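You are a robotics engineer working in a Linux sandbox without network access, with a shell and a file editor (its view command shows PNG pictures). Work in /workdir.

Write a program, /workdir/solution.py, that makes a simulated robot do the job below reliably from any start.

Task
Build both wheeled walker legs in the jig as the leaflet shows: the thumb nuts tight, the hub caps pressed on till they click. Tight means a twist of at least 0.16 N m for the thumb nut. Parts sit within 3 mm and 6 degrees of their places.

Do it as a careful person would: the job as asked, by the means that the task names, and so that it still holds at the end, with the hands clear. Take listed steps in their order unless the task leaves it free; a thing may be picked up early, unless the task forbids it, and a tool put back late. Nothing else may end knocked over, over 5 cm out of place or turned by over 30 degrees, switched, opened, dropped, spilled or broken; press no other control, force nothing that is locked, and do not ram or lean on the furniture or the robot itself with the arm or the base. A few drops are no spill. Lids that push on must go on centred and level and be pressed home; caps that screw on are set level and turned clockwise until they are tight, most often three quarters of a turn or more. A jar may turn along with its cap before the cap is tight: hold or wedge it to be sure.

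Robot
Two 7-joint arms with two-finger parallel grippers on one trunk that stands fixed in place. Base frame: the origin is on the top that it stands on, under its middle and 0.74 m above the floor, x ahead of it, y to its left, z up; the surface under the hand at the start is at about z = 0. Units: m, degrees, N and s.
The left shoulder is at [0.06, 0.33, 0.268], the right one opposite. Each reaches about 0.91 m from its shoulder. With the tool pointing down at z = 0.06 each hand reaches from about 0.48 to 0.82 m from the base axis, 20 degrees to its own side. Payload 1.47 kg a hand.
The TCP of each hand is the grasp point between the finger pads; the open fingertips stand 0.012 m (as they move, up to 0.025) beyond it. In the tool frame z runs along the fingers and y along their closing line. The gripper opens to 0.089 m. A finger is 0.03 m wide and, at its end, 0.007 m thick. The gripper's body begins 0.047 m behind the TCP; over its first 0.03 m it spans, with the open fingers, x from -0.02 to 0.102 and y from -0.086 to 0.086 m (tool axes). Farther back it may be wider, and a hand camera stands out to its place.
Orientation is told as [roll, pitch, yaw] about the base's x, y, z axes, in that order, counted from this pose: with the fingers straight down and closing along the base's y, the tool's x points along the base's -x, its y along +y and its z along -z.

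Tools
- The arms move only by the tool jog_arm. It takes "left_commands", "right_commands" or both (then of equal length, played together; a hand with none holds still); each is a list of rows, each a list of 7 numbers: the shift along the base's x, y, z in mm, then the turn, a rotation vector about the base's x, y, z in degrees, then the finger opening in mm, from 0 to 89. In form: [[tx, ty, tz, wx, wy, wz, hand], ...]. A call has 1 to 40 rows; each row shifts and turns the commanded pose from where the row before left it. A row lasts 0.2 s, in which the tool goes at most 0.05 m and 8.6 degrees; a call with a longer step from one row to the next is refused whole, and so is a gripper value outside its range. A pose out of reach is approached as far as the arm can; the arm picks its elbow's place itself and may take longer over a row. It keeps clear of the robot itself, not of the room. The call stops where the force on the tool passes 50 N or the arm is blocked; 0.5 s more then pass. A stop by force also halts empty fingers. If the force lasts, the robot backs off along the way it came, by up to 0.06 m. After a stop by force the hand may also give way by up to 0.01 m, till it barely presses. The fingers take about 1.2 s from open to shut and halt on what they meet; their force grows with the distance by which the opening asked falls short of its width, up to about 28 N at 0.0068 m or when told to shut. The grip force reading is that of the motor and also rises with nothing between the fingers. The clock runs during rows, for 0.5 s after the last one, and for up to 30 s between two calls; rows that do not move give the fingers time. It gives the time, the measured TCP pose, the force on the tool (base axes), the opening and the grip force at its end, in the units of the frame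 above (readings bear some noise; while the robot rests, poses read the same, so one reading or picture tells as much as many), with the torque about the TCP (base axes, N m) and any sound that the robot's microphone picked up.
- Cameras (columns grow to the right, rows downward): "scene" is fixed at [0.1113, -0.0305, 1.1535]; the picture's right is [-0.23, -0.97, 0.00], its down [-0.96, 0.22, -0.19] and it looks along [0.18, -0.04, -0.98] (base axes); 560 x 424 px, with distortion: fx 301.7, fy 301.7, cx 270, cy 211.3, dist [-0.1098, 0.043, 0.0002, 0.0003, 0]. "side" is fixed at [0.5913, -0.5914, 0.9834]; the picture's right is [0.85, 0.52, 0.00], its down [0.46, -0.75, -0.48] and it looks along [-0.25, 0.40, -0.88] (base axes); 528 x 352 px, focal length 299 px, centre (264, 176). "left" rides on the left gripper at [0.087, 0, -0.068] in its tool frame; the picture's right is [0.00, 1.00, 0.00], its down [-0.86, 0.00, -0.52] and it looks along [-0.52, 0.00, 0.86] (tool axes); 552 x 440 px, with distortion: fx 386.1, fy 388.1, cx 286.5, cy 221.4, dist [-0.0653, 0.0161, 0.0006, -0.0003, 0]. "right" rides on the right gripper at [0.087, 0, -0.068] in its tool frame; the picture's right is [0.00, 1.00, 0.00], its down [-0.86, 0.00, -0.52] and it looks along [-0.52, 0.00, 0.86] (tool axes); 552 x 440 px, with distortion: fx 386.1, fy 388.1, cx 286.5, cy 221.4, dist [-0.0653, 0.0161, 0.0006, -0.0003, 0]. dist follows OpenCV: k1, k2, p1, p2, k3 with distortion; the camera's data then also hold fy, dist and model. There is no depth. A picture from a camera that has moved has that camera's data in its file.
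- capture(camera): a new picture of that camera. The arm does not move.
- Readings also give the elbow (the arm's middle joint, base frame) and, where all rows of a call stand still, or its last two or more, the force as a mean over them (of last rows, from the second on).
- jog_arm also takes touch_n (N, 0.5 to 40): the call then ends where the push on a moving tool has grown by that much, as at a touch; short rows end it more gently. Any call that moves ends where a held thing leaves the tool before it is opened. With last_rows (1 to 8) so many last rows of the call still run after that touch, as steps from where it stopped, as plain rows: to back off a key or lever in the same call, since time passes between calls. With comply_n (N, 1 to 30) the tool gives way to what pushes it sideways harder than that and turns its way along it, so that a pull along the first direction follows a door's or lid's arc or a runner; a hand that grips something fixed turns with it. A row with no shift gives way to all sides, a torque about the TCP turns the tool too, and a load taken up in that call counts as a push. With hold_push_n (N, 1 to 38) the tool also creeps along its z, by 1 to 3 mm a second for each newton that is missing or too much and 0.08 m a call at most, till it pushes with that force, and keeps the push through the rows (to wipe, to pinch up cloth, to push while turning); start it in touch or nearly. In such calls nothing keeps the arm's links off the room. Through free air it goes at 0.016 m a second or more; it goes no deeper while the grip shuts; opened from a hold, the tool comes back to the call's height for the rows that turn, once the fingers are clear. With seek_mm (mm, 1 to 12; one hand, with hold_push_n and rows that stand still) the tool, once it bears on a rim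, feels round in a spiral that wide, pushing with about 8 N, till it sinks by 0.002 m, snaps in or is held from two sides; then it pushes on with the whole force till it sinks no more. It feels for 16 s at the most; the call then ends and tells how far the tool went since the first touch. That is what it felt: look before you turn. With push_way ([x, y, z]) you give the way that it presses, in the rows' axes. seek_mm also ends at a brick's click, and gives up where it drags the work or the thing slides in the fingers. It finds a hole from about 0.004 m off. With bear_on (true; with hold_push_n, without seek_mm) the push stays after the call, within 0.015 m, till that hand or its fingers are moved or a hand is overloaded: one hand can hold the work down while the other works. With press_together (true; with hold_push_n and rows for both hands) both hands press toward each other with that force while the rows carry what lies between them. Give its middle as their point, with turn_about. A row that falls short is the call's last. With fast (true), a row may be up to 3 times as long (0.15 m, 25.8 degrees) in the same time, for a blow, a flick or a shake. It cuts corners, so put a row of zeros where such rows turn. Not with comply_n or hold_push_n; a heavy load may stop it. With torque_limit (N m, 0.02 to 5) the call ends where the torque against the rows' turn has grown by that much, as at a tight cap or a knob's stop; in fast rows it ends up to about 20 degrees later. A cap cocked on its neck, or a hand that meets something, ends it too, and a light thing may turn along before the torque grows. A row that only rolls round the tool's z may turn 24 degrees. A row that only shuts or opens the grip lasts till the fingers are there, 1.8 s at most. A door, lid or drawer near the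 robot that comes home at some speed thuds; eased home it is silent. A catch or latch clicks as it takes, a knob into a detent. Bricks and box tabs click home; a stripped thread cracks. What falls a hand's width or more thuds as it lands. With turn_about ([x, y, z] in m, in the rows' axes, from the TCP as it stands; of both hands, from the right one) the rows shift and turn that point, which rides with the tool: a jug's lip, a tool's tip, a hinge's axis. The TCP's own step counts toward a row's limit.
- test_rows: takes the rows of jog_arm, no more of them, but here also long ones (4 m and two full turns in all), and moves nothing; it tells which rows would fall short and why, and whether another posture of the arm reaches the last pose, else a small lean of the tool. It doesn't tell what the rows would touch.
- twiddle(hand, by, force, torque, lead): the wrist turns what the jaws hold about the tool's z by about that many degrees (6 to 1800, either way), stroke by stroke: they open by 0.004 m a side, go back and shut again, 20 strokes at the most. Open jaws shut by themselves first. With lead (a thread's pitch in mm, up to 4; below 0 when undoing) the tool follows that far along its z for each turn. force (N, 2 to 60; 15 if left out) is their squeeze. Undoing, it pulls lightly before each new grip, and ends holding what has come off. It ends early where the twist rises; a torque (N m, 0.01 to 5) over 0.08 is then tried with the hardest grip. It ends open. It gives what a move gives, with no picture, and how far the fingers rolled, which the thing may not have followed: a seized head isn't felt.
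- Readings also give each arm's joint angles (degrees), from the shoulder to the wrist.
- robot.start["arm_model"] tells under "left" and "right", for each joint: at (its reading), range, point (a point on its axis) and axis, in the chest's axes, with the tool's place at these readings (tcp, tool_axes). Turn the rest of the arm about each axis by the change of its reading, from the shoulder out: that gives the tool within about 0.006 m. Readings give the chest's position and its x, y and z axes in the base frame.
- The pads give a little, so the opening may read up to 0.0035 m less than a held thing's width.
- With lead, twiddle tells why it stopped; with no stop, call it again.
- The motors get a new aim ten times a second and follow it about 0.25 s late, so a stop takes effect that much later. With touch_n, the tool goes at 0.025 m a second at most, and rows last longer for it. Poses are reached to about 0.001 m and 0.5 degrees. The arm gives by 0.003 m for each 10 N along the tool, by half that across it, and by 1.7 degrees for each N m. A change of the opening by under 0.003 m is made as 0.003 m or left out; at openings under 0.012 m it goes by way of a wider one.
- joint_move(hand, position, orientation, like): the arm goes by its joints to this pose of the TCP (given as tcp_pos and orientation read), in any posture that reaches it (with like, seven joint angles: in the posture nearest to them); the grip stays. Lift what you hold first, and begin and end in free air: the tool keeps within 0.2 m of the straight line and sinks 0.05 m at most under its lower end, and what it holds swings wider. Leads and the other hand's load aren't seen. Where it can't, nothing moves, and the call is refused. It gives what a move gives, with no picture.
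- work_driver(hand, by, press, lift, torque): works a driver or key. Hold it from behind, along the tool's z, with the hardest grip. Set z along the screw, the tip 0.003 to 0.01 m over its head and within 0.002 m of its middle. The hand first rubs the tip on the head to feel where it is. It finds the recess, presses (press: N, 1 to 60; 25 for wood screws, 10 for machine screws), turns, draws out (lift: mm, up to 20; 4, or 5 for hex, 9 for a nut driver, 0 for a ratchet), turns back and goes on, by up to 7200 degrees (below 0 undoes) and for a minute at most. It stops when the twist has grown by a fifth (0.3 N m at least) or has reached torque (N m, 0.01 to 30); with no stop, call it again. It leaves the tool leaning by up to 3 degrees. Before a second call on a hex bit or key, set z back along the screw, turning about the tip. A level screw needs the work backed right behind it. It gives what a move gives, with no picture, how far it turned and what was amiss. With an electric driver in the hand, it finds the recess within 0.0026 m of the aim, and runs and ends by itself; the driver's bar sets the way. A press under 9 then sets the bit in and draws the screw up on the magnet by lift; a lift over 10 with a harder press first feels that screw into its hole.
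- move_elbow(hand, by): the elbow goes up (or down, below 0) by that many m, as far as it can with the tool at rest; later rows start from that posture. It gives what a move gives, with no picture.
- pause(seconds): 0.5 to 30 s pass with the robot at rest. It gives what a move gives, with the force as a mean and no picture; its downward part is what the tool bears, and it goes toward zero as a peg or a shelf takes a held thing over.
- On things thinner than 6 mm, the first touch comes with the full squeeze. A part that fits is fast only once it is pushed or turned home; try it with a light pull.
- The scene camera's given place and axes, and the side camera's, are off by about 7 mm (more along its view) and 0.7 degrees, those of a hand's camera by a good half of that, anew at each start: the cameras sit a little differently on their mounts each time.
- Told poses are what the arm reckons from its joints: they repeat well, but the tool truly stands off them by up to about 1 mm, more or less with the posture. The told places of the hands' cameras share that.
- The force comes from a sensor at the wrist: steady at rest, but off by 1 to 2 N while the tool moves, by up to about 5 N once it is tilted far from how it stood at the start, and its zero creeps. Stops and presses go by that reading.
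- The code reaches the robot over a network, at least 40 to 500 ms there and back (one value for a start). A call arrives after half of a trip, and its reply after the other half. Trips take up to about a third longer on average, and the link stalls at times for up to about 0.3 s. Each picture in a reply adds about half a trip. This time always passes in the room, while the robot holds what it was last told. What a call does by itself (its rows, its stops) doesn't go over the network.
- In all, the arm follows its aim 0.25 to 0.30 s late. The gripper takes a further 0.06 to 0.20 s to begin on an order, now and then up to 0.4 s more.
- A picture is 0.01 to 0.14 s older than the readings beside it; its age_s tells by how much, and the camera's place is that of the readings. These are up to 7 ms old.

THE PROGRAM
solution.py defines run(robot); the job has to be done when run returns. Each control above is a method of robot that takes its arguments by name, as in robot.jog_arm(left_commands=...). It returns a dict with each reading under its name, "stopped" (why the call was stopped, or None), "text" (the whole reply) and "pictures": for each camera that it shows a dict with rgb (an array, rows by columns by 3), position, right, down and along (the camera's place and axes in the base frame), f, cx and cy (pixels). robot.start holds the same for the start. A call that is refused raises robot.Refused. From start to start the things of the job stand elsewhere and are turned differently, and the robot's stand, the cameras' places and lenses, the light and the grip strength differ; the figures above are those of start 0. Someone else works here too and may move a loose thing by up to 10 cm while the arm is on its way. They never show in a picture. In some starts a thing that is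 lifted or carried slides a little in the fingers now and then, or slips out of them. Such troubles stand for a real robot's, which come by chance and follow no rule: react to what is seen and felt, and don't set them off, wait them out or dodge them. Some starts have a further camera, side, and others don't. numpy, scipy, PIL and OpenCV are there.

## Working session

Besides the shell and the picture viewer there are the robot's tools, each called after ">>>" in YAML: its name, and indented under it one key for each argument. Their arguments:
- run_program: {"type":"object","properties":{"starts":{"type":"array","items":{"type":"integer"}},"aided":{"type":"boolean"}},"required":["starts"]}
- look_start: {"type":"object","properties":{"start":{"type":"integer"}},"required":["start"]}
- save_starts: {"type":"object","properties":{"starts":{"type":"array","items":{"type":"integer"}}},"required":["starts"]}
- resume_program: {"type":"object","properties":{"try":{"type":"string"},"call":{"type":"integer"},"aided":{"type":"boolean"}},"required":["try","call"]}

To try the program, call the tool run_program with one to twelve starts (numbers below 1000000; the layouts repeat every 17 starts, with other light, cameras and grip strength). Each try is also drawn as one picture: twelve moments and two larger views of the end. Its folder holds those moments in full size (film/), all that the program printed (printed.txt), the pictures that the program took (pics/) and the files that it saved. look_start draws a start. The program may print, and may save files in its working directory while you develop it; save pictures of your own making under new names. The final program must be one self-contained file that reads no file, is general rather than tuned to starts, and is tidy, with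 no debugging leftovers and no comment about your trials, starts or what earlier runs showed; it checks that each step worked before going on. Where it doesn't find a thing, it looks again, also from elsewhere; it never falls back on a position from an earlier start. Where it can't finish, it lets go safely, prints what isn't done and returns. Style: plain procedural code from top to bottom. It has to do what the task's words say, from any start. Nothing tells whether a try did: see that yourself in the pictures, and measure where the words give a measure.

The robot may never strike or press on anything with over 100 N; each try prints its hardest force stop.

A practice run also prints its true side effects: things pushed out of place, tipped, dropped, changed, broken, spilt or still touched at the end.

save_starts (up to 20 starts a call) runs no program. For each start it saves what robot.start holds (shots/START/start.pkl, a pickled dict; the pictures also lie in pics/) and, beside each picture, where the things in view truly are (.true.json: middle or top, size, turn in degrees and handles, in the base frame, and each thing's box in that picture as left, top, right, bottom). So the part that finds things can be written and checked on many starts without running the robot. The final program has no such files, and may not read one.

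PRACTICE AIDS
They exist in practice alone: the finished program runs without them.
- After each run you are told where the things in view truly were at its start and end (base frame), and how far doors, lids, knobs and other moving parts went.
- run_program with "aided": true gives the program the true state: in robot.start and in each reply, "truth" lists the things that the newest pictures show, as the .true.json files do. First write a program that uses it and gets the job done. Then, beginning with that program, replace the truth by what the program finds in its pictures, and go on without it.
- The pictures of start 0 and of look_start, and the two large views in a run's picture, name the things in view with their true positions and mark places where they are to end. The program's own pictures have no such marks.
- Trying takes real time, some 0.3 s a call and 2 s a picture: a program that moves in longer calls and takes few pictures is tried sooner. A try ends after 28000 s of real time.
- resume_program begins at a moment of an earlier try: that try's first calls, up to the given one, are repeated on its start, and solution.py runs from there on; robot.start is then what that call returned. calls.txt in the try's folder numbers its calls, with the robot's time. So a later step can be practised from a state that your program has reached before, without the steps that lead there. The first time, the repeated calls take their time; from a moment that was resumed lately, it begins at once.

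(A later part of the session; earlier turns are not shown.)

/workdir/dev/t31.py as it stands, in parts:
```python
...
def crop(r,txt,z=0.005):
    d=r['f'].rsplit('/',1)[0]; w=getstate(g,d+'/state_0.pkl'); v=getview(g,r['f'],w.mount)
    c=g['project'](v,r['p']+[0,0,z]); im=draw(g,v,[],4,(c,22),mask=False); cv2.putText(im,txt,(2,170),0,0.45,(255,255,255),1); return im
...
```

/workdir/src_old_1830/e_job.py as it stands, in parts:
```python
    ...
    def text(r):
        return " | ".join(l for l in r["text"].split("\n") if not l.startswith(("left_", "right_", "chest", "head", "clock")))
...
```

View /workdir/runs/024_start217/film.png

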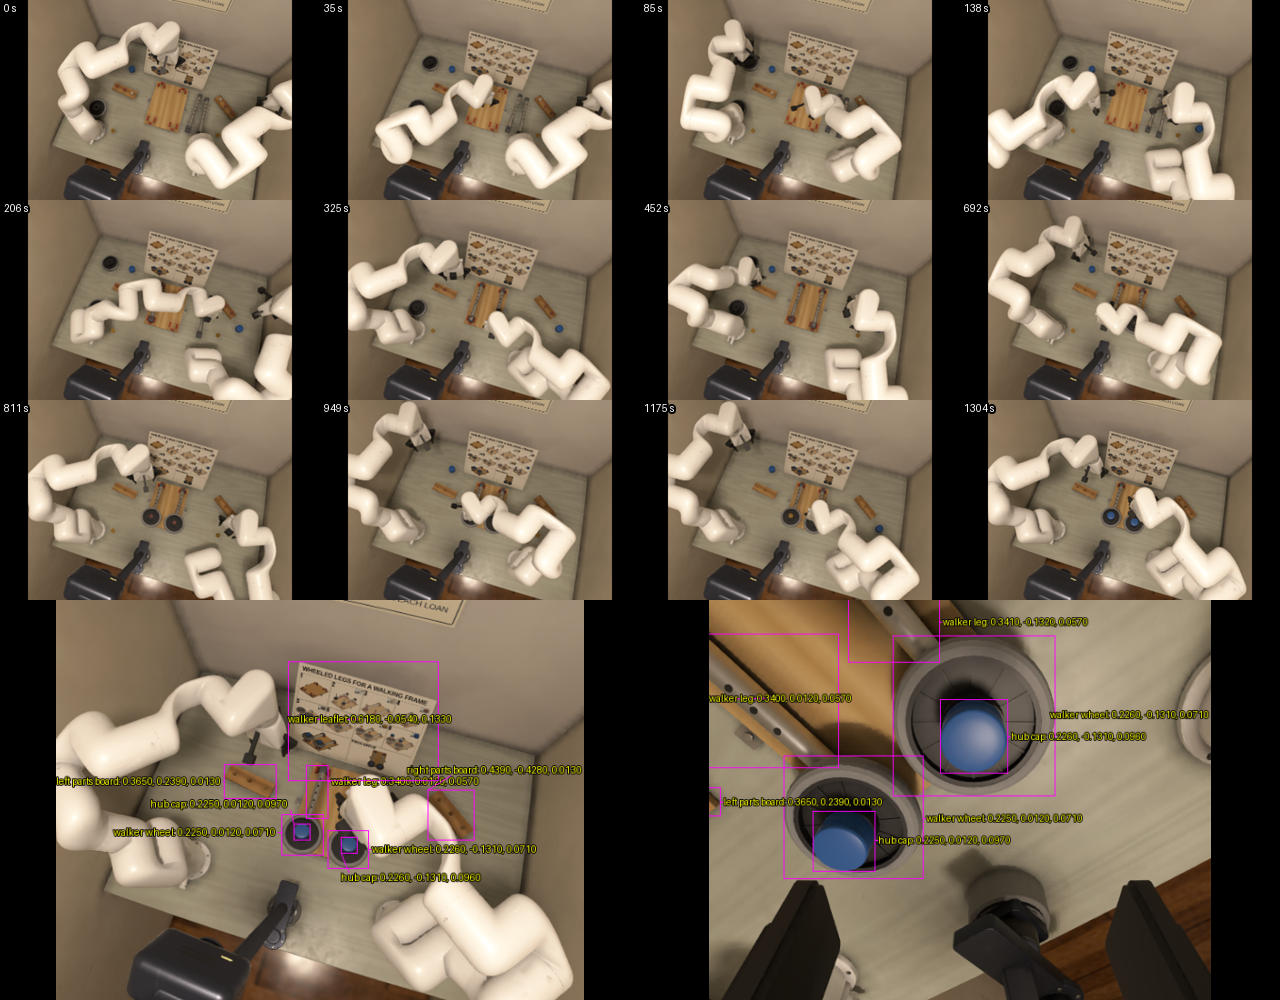

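View /workdir/runs/024_start221/film.png

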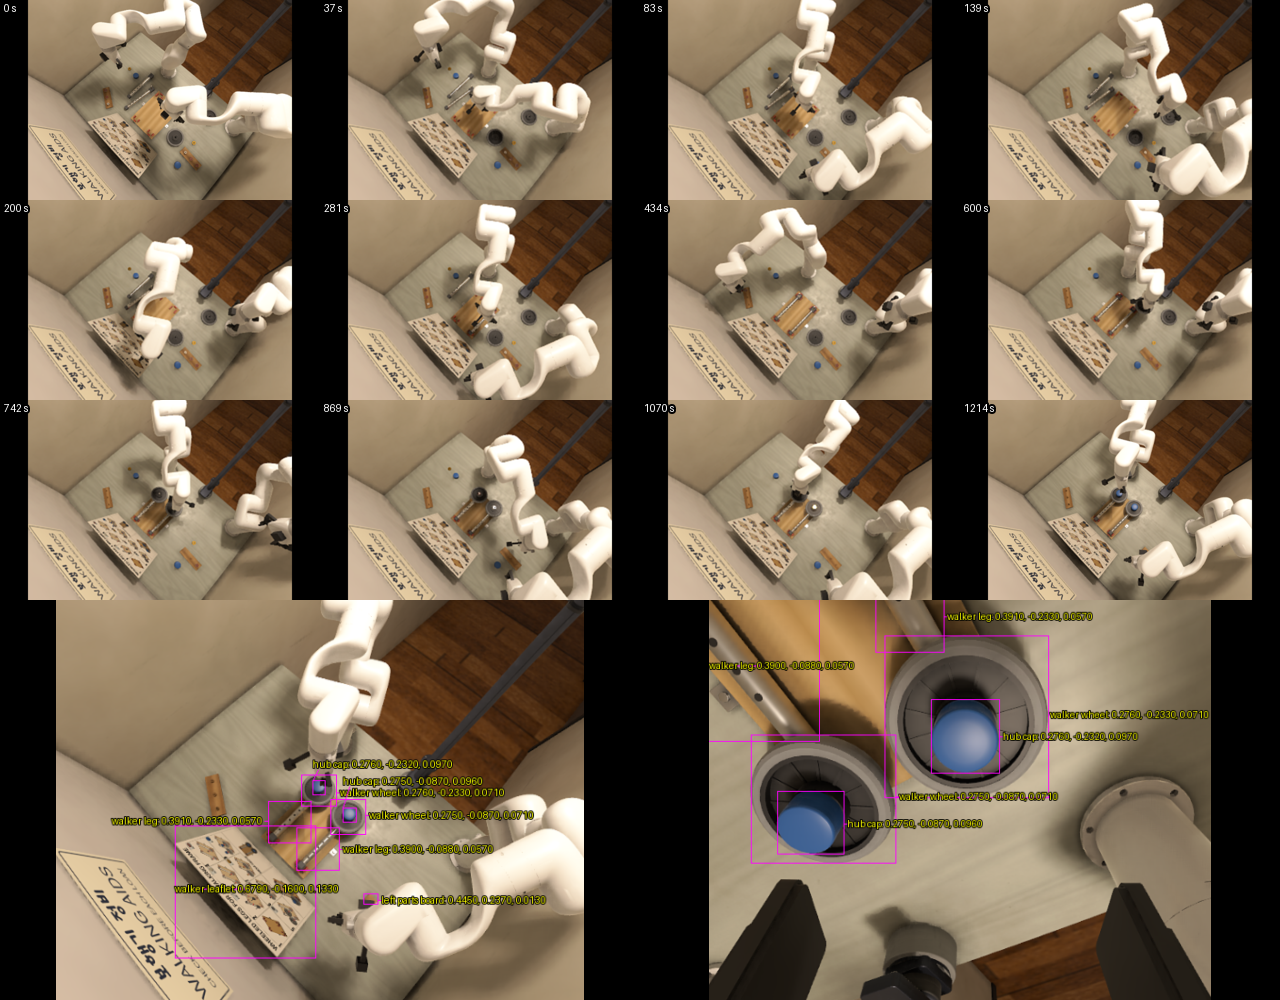

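>>> run_program:
  starts: [223,224,225,226,227,228]
  aided: false

```text
start 223: the program ran to its end; ended at 1625 s after 774 calls; force stops 0; side effects: none; picture: runs/025_start223/film.png
truly, at the start (base frame, m): walker leg middle [0.274, -0.268, 0.045], turned -85.0 degrees; spacer middle [0.394, 0.224, 0.026], turned -75.0 degrees; ball bearing middle [0.379, 0.28, 0.024], turned -75.0 degrees; walker wheel middle [0.611, 0.251, 0.018], turned -85.0 degrees; ball bearing middle [0.364, 0.336, 0.024], turned -75.0 degrees; walker leg middle [0.349, -0.337, 0.045], turned -87.0 degrees; spacer middle [0.37, -0.442, 0.026], turned -110.0 degrees; ball bearing middle [0.35, -0.496, 0.024], turned -110.0 degrees; walker wheel middle [0.458, 0.085, 0.018], turned 74.0 degrees; ball bearing middle [0.33, -0.551, 0.024], turned -110.0 degrees; thumb nut middle [0.344, 0.062, 0.006], turned 25.0 degrees; hub cap middle [0.135, 0.044, 0.013], turned -81.0 degrees; thumb nut middle [0.226, -0.443, 0.006], turned 61.0 degrees; hub cap middle [0.539, -0.56, 0.013], turned -159.0 degrees; right parts board middle [0.35, -0.496, 0.013], turned -110.0 degrees; walker leaflet middle [0.672, -0.191, 0.133], turned -89.0 degrees
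truly, at the end (base frame, m): walker leg middle [0.39, -0.039, 0.057], turned -90.0 degrees; walker wheel middle [0.275, -0.04, 0.071], turned -1.0 degrees; walker leg middle [0.391, -0.182, 0.057], turned -90.0 degrees; spacer middle [0.276, -0.182, 0.046], turned -71.0 degrees; ball bearing middle [0.276, -0.181, 0.055], turned 133.0 degrees; walker wheel middle [0.276, -0.181, 0.071], turned 34.0 degrees; ball bearing middle [0.276, -0.181, 0.086], turned -80.0 degrees; thumb nut middle [0.275, -0.039, 0.097], turned 19.0 degrees; hub cap middle [0.275, -0.04, 0.096], turned -81.0 degrees; thumb nut middle [0.276, -0.181, 0.097], turned -94.0 degrees; hub cap middle [0.276, -0.181, 0.096], turned -99.0 degrees; left parts board middle [0.379, 0.28, 0.013], turned -75.0 degrees; right parts board middle [0.35, -0.496, 0.013], turned -110.0 degrees; walker leaflet middle [0.672, -0.191, 0.133], turned -89.0 degrees
Both walker legs are built.

start 224: the program ran to its end; ended at 1240 s after 684 calls; force stops 0; side effects: none; picture: runs/025_start224/film.png
truly, at the start (base frame, m): walker leg middle [0.327, -0.177, 0.045], turned -90.0 degrees; spacer middle [0.432, 0.364, 0.026], turned -82.0 degrees; ball bearing middle [0.423, 0.421, 0.024], turned -82.0 degrees; walker wheel middle [0.251, 0.447, 0.018], turned 19.0 degrees; ball bearing middle [0.415, 0.479, 0.024], turned -82.0 degrees; walker leg middle [0.297, -0.373, 0.045], turned 172.0 degrees; spacer middle [0.412, -0.259, 0.026], turned -92.0 degrees; ball bearing middle [0.41, -0.317, 0.024], turned -92.0 degrees; walker wheel middle [0.405, 0.188, 0.018], turned -66.0 degrees; ball bearing middle [0.408, -0.375, 0.024], turned -92.0 degrees; thumb nut middle [0.542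, 0.294, 0.006], turned 91.0 degrees; hub cap middle [0.593, 0.369, 0.013], turned 17.0 degrees; thumb nut middle [0.6, -0.315, 0.006], turned -30.0 degrees; hub cap middle [0.195, -0.359, 0.013], turned -148.0 degrees; walker leaflet middle [0.608, 0.002, 0.133], turned -88.0 degrees; right parts board middle [0.41, -0.317, 0.013], turned -92.0 degrees
truly, at the end (base frame, m): walker leg middle [0.341, 0.061, 0.057], turned -90.0 degrees; ball bearing middle [0.226, 0.061, 0.055], turned -147.0 degrees; walker wheel middle [0.226, -0.082, 0.071], turned -41.0 degrees; ball bearing middle [0.226, 0.061, 0.086], turned -152.0 degrees; walker leg middle [0.341, -0.083, 0.057], turned -90.0 degrees; ball bearing middle [0.226, -0.082, 0.055], turned -27.0 degrees; walker wheel middle [0.226, 0.061, 0.071], turned -104.0 degrees; ball bearing middle [0.226, -0.082, 0.086], turned -30.0 degrees; thumb nut middle [0.226, -0.082, 0.097], turned 76.0 degrees; hub cap middle [0.226, 0.061, 0.096], turned -44.0 degrees; thumb nut middle [0.226, 0.061, 0.097], turned 47.0 degrees; hub cap middle [0.226, -0.082, 0.096], turned 114.0 degrees; left parts board middle [0.423, 0.421, 0.013], turned -82.0 degrees; right parts board middle [0.41, -0.317, 0.013], turned -92.0 degrees; walker leaflet middle [0.608, 0.002, 0.133], turned -88.0 degrees
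Both walker legs are built.

start 225: the program ran to its end; ended at 1458 s after 701 calls; force stops 0; side effects: none; picture: runs/025_start225/film.png
truly, at the start (base frame, m): walker leg middle [0.341, -0.316, 0.045], turned -81.0 degrees; spacer middle [0.362, 0.227, 0.026], turned -72.0 degrees; ball bearing middle [0.344, 0.282, 0.024], turned -72.0 degrees; walker wheel middle [0.128, 0.129, 0.018], turned 17.0 degrees; ball bearing middle [0.327, 0.337, 0.024], turned -72.0 degrees; walker leg middle [0.2, -0.556, 0.045], turned 152.0 degrees; spacer middle [0.335, -0.418, 0.026], turned -84.0 degrees; ball bearing middle [0.341, -0.476, 0.024], turned -84.0 degrees; walker wheel middle [0.405, 0.087, 0.018], turned -152.0 degrees; ball bearing middle [0.348, -0.534, 0.024], turned -84.0 degrees; thumb nut middle [0.282, 0.159, 0.006], turned -118.0 degrees; hub cap middle [0.562, 0.207, 0.013], turned 169.0 degrees; thumb nut middle [0.6, -0.442, 0.006], turned 7.0 degrees; hub cap middle [0.517, -0.562, 0.013], turned 70.0 degrees; right parts board middle [0.341, -0.476, 0.013], turned -84.0 degrees; walker leaflet middle [0.629, -0.11, 0.133], turned -90.0 degrees
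truly, at the end (base frame, m): walker leg middle [0.34, -0.039, 0.057], turned -90.0 degrees; ball bearing middle [0.225, -0.039, 0.055], turned -127.0 degrees; walker wheel middle [0.226, -0.181, 0.071], turned 6.0 degrees; ball bearing middle [0.225, -0.039, 0.087], turned -133.0 degrees; walker leg middle [0.341, -0.182, 0.057], turned -90.0 degrees; ball bearing middle [0.226, -0.181, 0.055], turned -37.0 degrees; walker wheel middle [0.225, -0.039, 0.071], turned 177.0 degrees; ball bearing middle [0.226, -0.181, 0.086], turned 15.0 degrees; thumb nut middle [0.225, -0.039, 0.097], turned -136.0 degrees; hub cap middle [0.225, -0.039, 0.096], turned 125.0 degrees; thumb nut middle [0.226, -0.181, 0.097], turned 74.0 degrees; hub cap middle [0.226, -0.181, 0.096], turned 110.0 degrees; left parts board middle [0.344, 0.282, 0.013], turned -72.0 degrees; right parts board middle [0.341, -0.476, 0.013], turned -84.0 degrees; walker leaflet middle [0.629, -0.11, 0.133], turned -90.0 degrees
Both walker legs are built.

start 226: the program ran to its end; ended at 1403 s after 745 calls; force stops 0; side effects: none; picture: runs/025_start226/film.png
truly, at the start (base frame, m): walker leg middle [0.495, -0.435, 0.045], turned -162.0 degrees; spacer middle [0.54, 0.347, 0.026], turned -54.0 degrees; ball bearing middle [0.506, 0.394, 0.024], turned -54.0 degrees; walker wheel middle [0.227, 0.452, 0.018], turned 116.0 degrees; ball bearing middle [0.472, 0.44, 0.024], turned -54.0 degrees; walker leg middle [0.241, -0.18, 0.045], turned -122.0 degrees; spacer middle [0.314, -0.368, 0.026], turned -90.0 degrees; ball bearing middle [0.314, -0.426, 0.024], turned -90.0 degrees; walker wheel middle [0.057, 0.174, 0.018], turned -169.0 degrees; ball bearing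 middle [0.313, -0.484, 0.024], turned -90.0 degrees; thumb nut middle [0.171, -0.032, 0.006], turned 163.0 degrees; hub cap middle [0.372, 0.176, 0.013], turned 149.0 degrees; thumb nut middle [0.236, -0.3, 0.006], turned 151.0 degrees; hub cap middle [0.214, -0.376, 0.013], turned -78.0 degrees; walker leaflet middle [0.615, -0.01, 0.133], turned -92.0 degrees; right parts board middle [0.314, -0.426, 0.013], turned -90.0 degrees
truly, at the end (base frame, m): walker leg middle [0.341, -0.082, 0.057], turned -90.0 degrees; walker wheel middle [0.226, -0.081, 0.071], turned 46.0 degrees; walker leg middle [0.341, 0.061, 0.057], turned -90.0 degrees; walker wheel middle [0.226, 0.061, 0.071], turned 172.0 degrees; ball bearing middle [0.226, -0.081, 0.087], turned 63.0 degrees; thumb nut middle [0.226, 0.061, 0.097], turned -159.0 degrees; hub cap middle [0.226, 0.061, 0.096], turned 109.0 degrees; thumb nut middle [0.226, -0.081, 0.097], turned 50.0 degrees; hub cap middle [0.226, -0.081, 0.097], turned 130.0 degrees; left parts board middle [0.506, 0.394, 0.013], turned -54.0 degrees; walker leaflet middle [0.615, -0.01, 0.133], turned -92.0 degrees; right parts board middle [0.314, -0.426, 0.013], turned -90.0 degrees
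Both walker legs are built.

start 227: the program ran to its end; ended at 1254 s after 723 calls; force stops 0; side effects: none; picture: runs/025_start227/film.png
truly, at the start (base frame, m): walker leg middle [0.287, -0.295, 0.045], turned 80.0 degrees; spacer middle [0.408, 0.227, 0.026], turned -68.0 degrees; ball bearing middle [0.386, 0.28, 0.024], turned -68.0 degrees; walker wheel middle [0.133, 0.173, 0.018], turned 43.0 degrees; ball bearing middle [0.365, 0.334, 0.024], turned -68.0 degrees; walker leg middle [0.115, -0.435, 0.045], turned 100.0 degrees; spacer middle [0.33, -0.433, 0.026], turned -67.0 degrees; ball bearing middle [0.353, -0.487, 0.024], turned -67.0 degrees; walker wheel middle [0.38, 0.086, 0.018], turned 24.0 degrees; ball bearing middle [0.376, -0.54, 0.024], turned -67.0 degrees; thumb nut middle [0.246, 0.038, 0.006], turned 9.0 degrees; hub cap middle [0.564, 0.219, 0.013], turned 49.0 degrees; thumb nut middle [0.26, -0.54, 0.006], turned -60.0 degrees; hub cap middle [0.489, -0.593, 0.013], turned -38.0 degrees; walker leaflet middle [0.629, -0.115, 0.133], turned -91.0 degrees; right parts board middle [0.353, -0.487, 0.013], turned -67.0 degrees
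truly, at the end (base frame, m): walker leg middle [0.34, -0.039, 0.057], turned -90.0 degrees; spacer middle [0.225, -0.039, 0.046], turned -105.0 degrees; ball bearing middle [0.225, -0.039, 0.055], turned -135.0 degrees; walker wheel middle [0.225, -0.181, 0.071], turned -16.0 degrees; ball bearing middle [0.225, -0.039, 0.086], turned -135.0 degrees; walker leg middle [0.34, -0.182, 0.057], turned -90.0 degrees; ball bearing middle [0.225, -0.181, 0.055], turned 21.0 degrees; walker wheel middle [0.225, -0.039, 0.071], turned -9.0 degrees; ball bearing middle [0.225, -0.181, 0.087], turned 10.0 degrees; hub cap middle [0.225, -0.039, 0.096], turned -2.0 degrees; thumb nut middle [0.225, -0.182, 0.097], turned -81.0 degrees; hub cap middle [0.225, -0.181, 0.096], turned -4.0 degrees; walker leaflet middle [0.629, -0.115, 0.133], turned -91.0 degrees; right parts board middle [0.353, -0.487, 0.013], turned -67.0 degrees
Both walker legs are built.

start 228: the program ran to its end; ended at 1231 s after 628 calls; force stops 0; side effects: none; picture: runs/025_start228/film.png
truly, at the start (base frame, m): walker leg middle [0.217, -0.04, 0.045], turned -4.0 degrees; spacer middle [0.435, 0.276, 0.026], turned -99.0 degrees; ball bearing middle [0.443, 0.333, 0.024], turned -99.0 degrees; walker wheel middle [0.095, 0.17, 0.018], turned -16.0 degrees; ball bearing middle [0.452, 0.39, 0.024], turned -99.0 degrees; walker leg middle [0.261, -0.255, 0.045], turned -84.0 degrees; spacer middle [0.56, -0.305, 0.026], turned -111.0 degrees; ball bearing middle [0.539, -0.359, 0.024], turned -111.0 degrees; walker wheel middle [0.426, 0.145, 0.018], turned -30.0 degrees; ball bearing middle [0.518, -0.413, 0.024], turned -111.0 degrees; thumb nut middle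 [0.338, 0.312, 0.006], turned -157.0 degrees; hub cap middle [0.536, 0.276, 0.013], turned 71.0 degrees; thumb nut middle [0.486, -0.194, 0.006], turned -132.0 degrees; hub cap middle [0.354, -0.492, 0.013], turned -24.0 degrees; right parts board middle [0.539, -0.359, 0.013], turned -111.0 degrees; walker leaflet middle [0.664, -0.015, 0.133], turned -93.0 degrees
truly, at the end (base frame, m): walker leg middle [0.391, -0.132, 0.057], turned -90.0 degrees; ball bearing middle [0.276, 0.012, 0.055], turned -159.0 degrees; walker wheel middle [0.276, -0.131, 0.071], turned -56.0 degrees; ball bearing middle [0.276, -0.131, 0.087], turned -148.0 degrees; walker leg middle [0.391, 0.012, 0.057], turned -90.0 degrees; ball bearing middle [0.276, -0.131, 0.055], turned -19.0 degrees; walker wheel middle [0.276, 0.012, 0.071], turned -59.0 degrees; ball bearing middle [0.276, 0.012, 0.086], turned 2.0 degrees; thumb nut middle [0.276, 0.012, 0.097], turned 164.0 degrees; hub cap middle [0.276, 0.012, 0.096], turned 21.0 degrees; thumb nut middle [0.276, -0.131, 0.097], turned -37.0 degrees; hub cap middle [0.276, -0.131, 0.096], turned 46.0 degrees; left parts board middle [0.443, 0.333, 0.013], turned -99.0 degrees; walker leaflet middle [0.664, -0.015, 0.133], turned -93.0 degrees; right parts board middle [0.539, -0.359, 0.013], turned -111.0 degrees
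Both walker legs are built.
```

```bash
cd /workdir; cmp solution.py keep/final_024.py && echo same
for d in runs/024_start2* runs/025_start2*; do echo "$d $(cat $d/printed.txt) pics $(ls $d/pics/*.png 2>/dev/null | wc -l) | $(awk '{$1="";$2="";$3="";print}' $d/calls.txt | cut -c1-60 | sort | uniq -c | sort -rn | tr -s ' ' | tr '\n' ';' | cut -c1-260)"; done; ls runs/025_start223; ls runs/025_start223/pics | head -8; ls runs/025_start223/film; cat $(ls runs/025_start223/pics/*.json | sed -n 30p) | cut -c1-700
```

```text
same
runs/024_start217 Both walker legs are built. pics 115 |  386 jog_arm; 111 pause; 111 capture; 81 joint_move;
runs/024_start218 Both walker legs are built. pics 104 |  376 jog_arm; 100 pause; 100 capture; 61 joint_move;
runs/024_start219 Both walker legs are built. pics 104 |  360 jog_arm; 100 pause; 100 capture; 68 joint_move;
runs/024_start220 Both walker legs are built. pics 105 |  369 jog_arm; 101 pause; 101 capture; 65 joint_move;
runs/024_start221 Both walker legs are built. pics 126 |  373 jog_arm; 122 pause; 122 capture; 98 joint_move;
runs/024_start222 Both walker legs are built. pics 107 |  382 jog_arm; 103 pause; 103 capture; 66 joint_move;
runs/025_start223 Both walker legs are built. pics 135 |  414 jog_arm; 131 pause; 131 capture; 98 joint_move;
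runs/025_start224 Both walker legs are built. pics 111 |  389 jog_arm; 107 pause; 107 capture; 79 joint_move;
runs/025_start225 Both walker legs are built. pics 115 |  404 jog_arm; 111 pause; 111 capture; 75 joint_move;
runs/025_start226 Both walker legs are built. pics 131 |  384 jog_arm; 127 pause; 127 capture; 105 joint_move;
runs/025_start227 Both walker legs are built. pics 118 |  407 jog_arm; 114 pause; 114 capture; 86 joint_move;
runs/025_start228 Both walker legs are built. pics 102 |  370 jog_arm; 98 pause; 98 capture; 62 joint_move;
calls.txt
film
film.png
pics
printed.txt
solution.py
000_left.json
000_left.png
000_right.json
000_right.png
000_scene.json
000_scene.png
000_side.json
000_side.png
00_0s.png
01_50s.png
02_92s.png
03_168s.png
04_248s.png
05_382s.png
06_531s.png
07_778s.png
08_914s.png
09_1131s.png
10_1322s.png
11_1625s.png
{"position": [0.3495, -0.2622, 0.2524], "right": [0.0827, -0.9966, -0.0031], "down": [-0.8529, -0.0724, 0.5171], "along": [-0.5155, -0.0401, -0.856], "f": 386.1, "cx": 286.5, "cy": 221.4, "fy": 388.1, "dist": [-0.0653, 0.0161, 0.0006, -0.0003, 0], "model": "radial", "age_s": 0.055}
```

```bash
cd /workdir; python3 - <<'E'
from PIL import Image, ImageDraw
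import glob
ds=sorted(glob.glob('runs/024_start2*')+glob.glob('runs/025_start2*'))
W,H=640,200
m=Image.new('RGB',(W*2,H*6))
for k,d in enumerate(ds):
    im=Image.open(d+'/film.png').convert('RGB'); im=im.crop((0,600,1280,1000)).resize((W,H),Image.LANCZOS)
    ImageDraw.Draw(im).text((2,2),d[-3:],fill='white'); m.paste(im,(W*(k%2),H*(k//2)))
m.save('/tmp/ends.png')
E
```

```text
(no output)
```

View /tmp/ends.png

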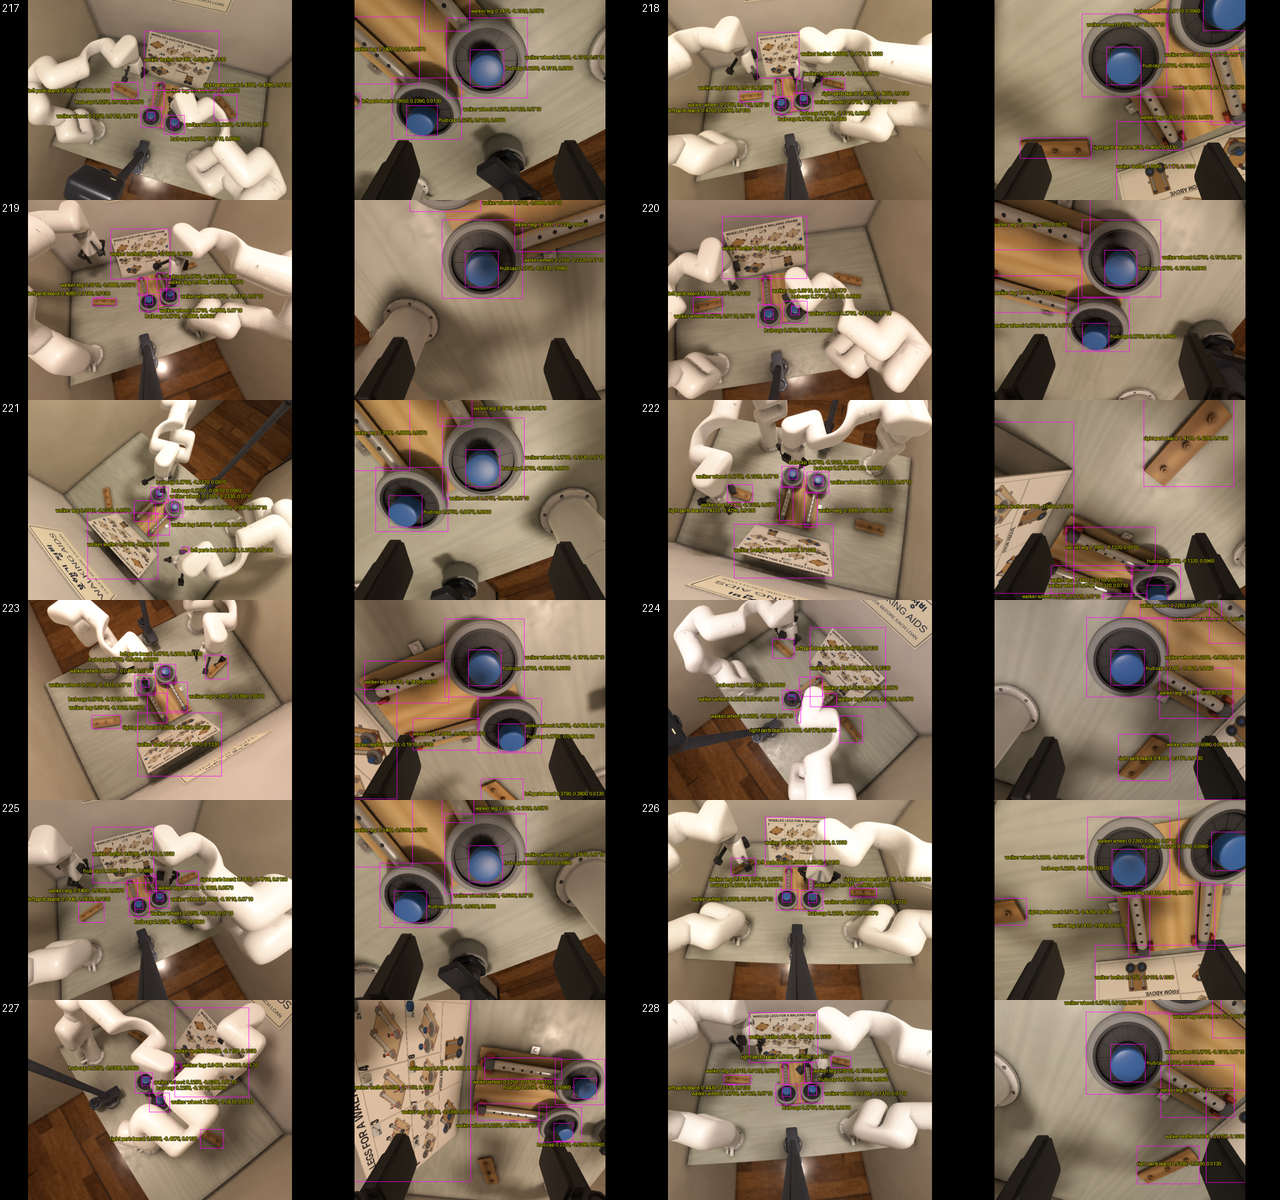

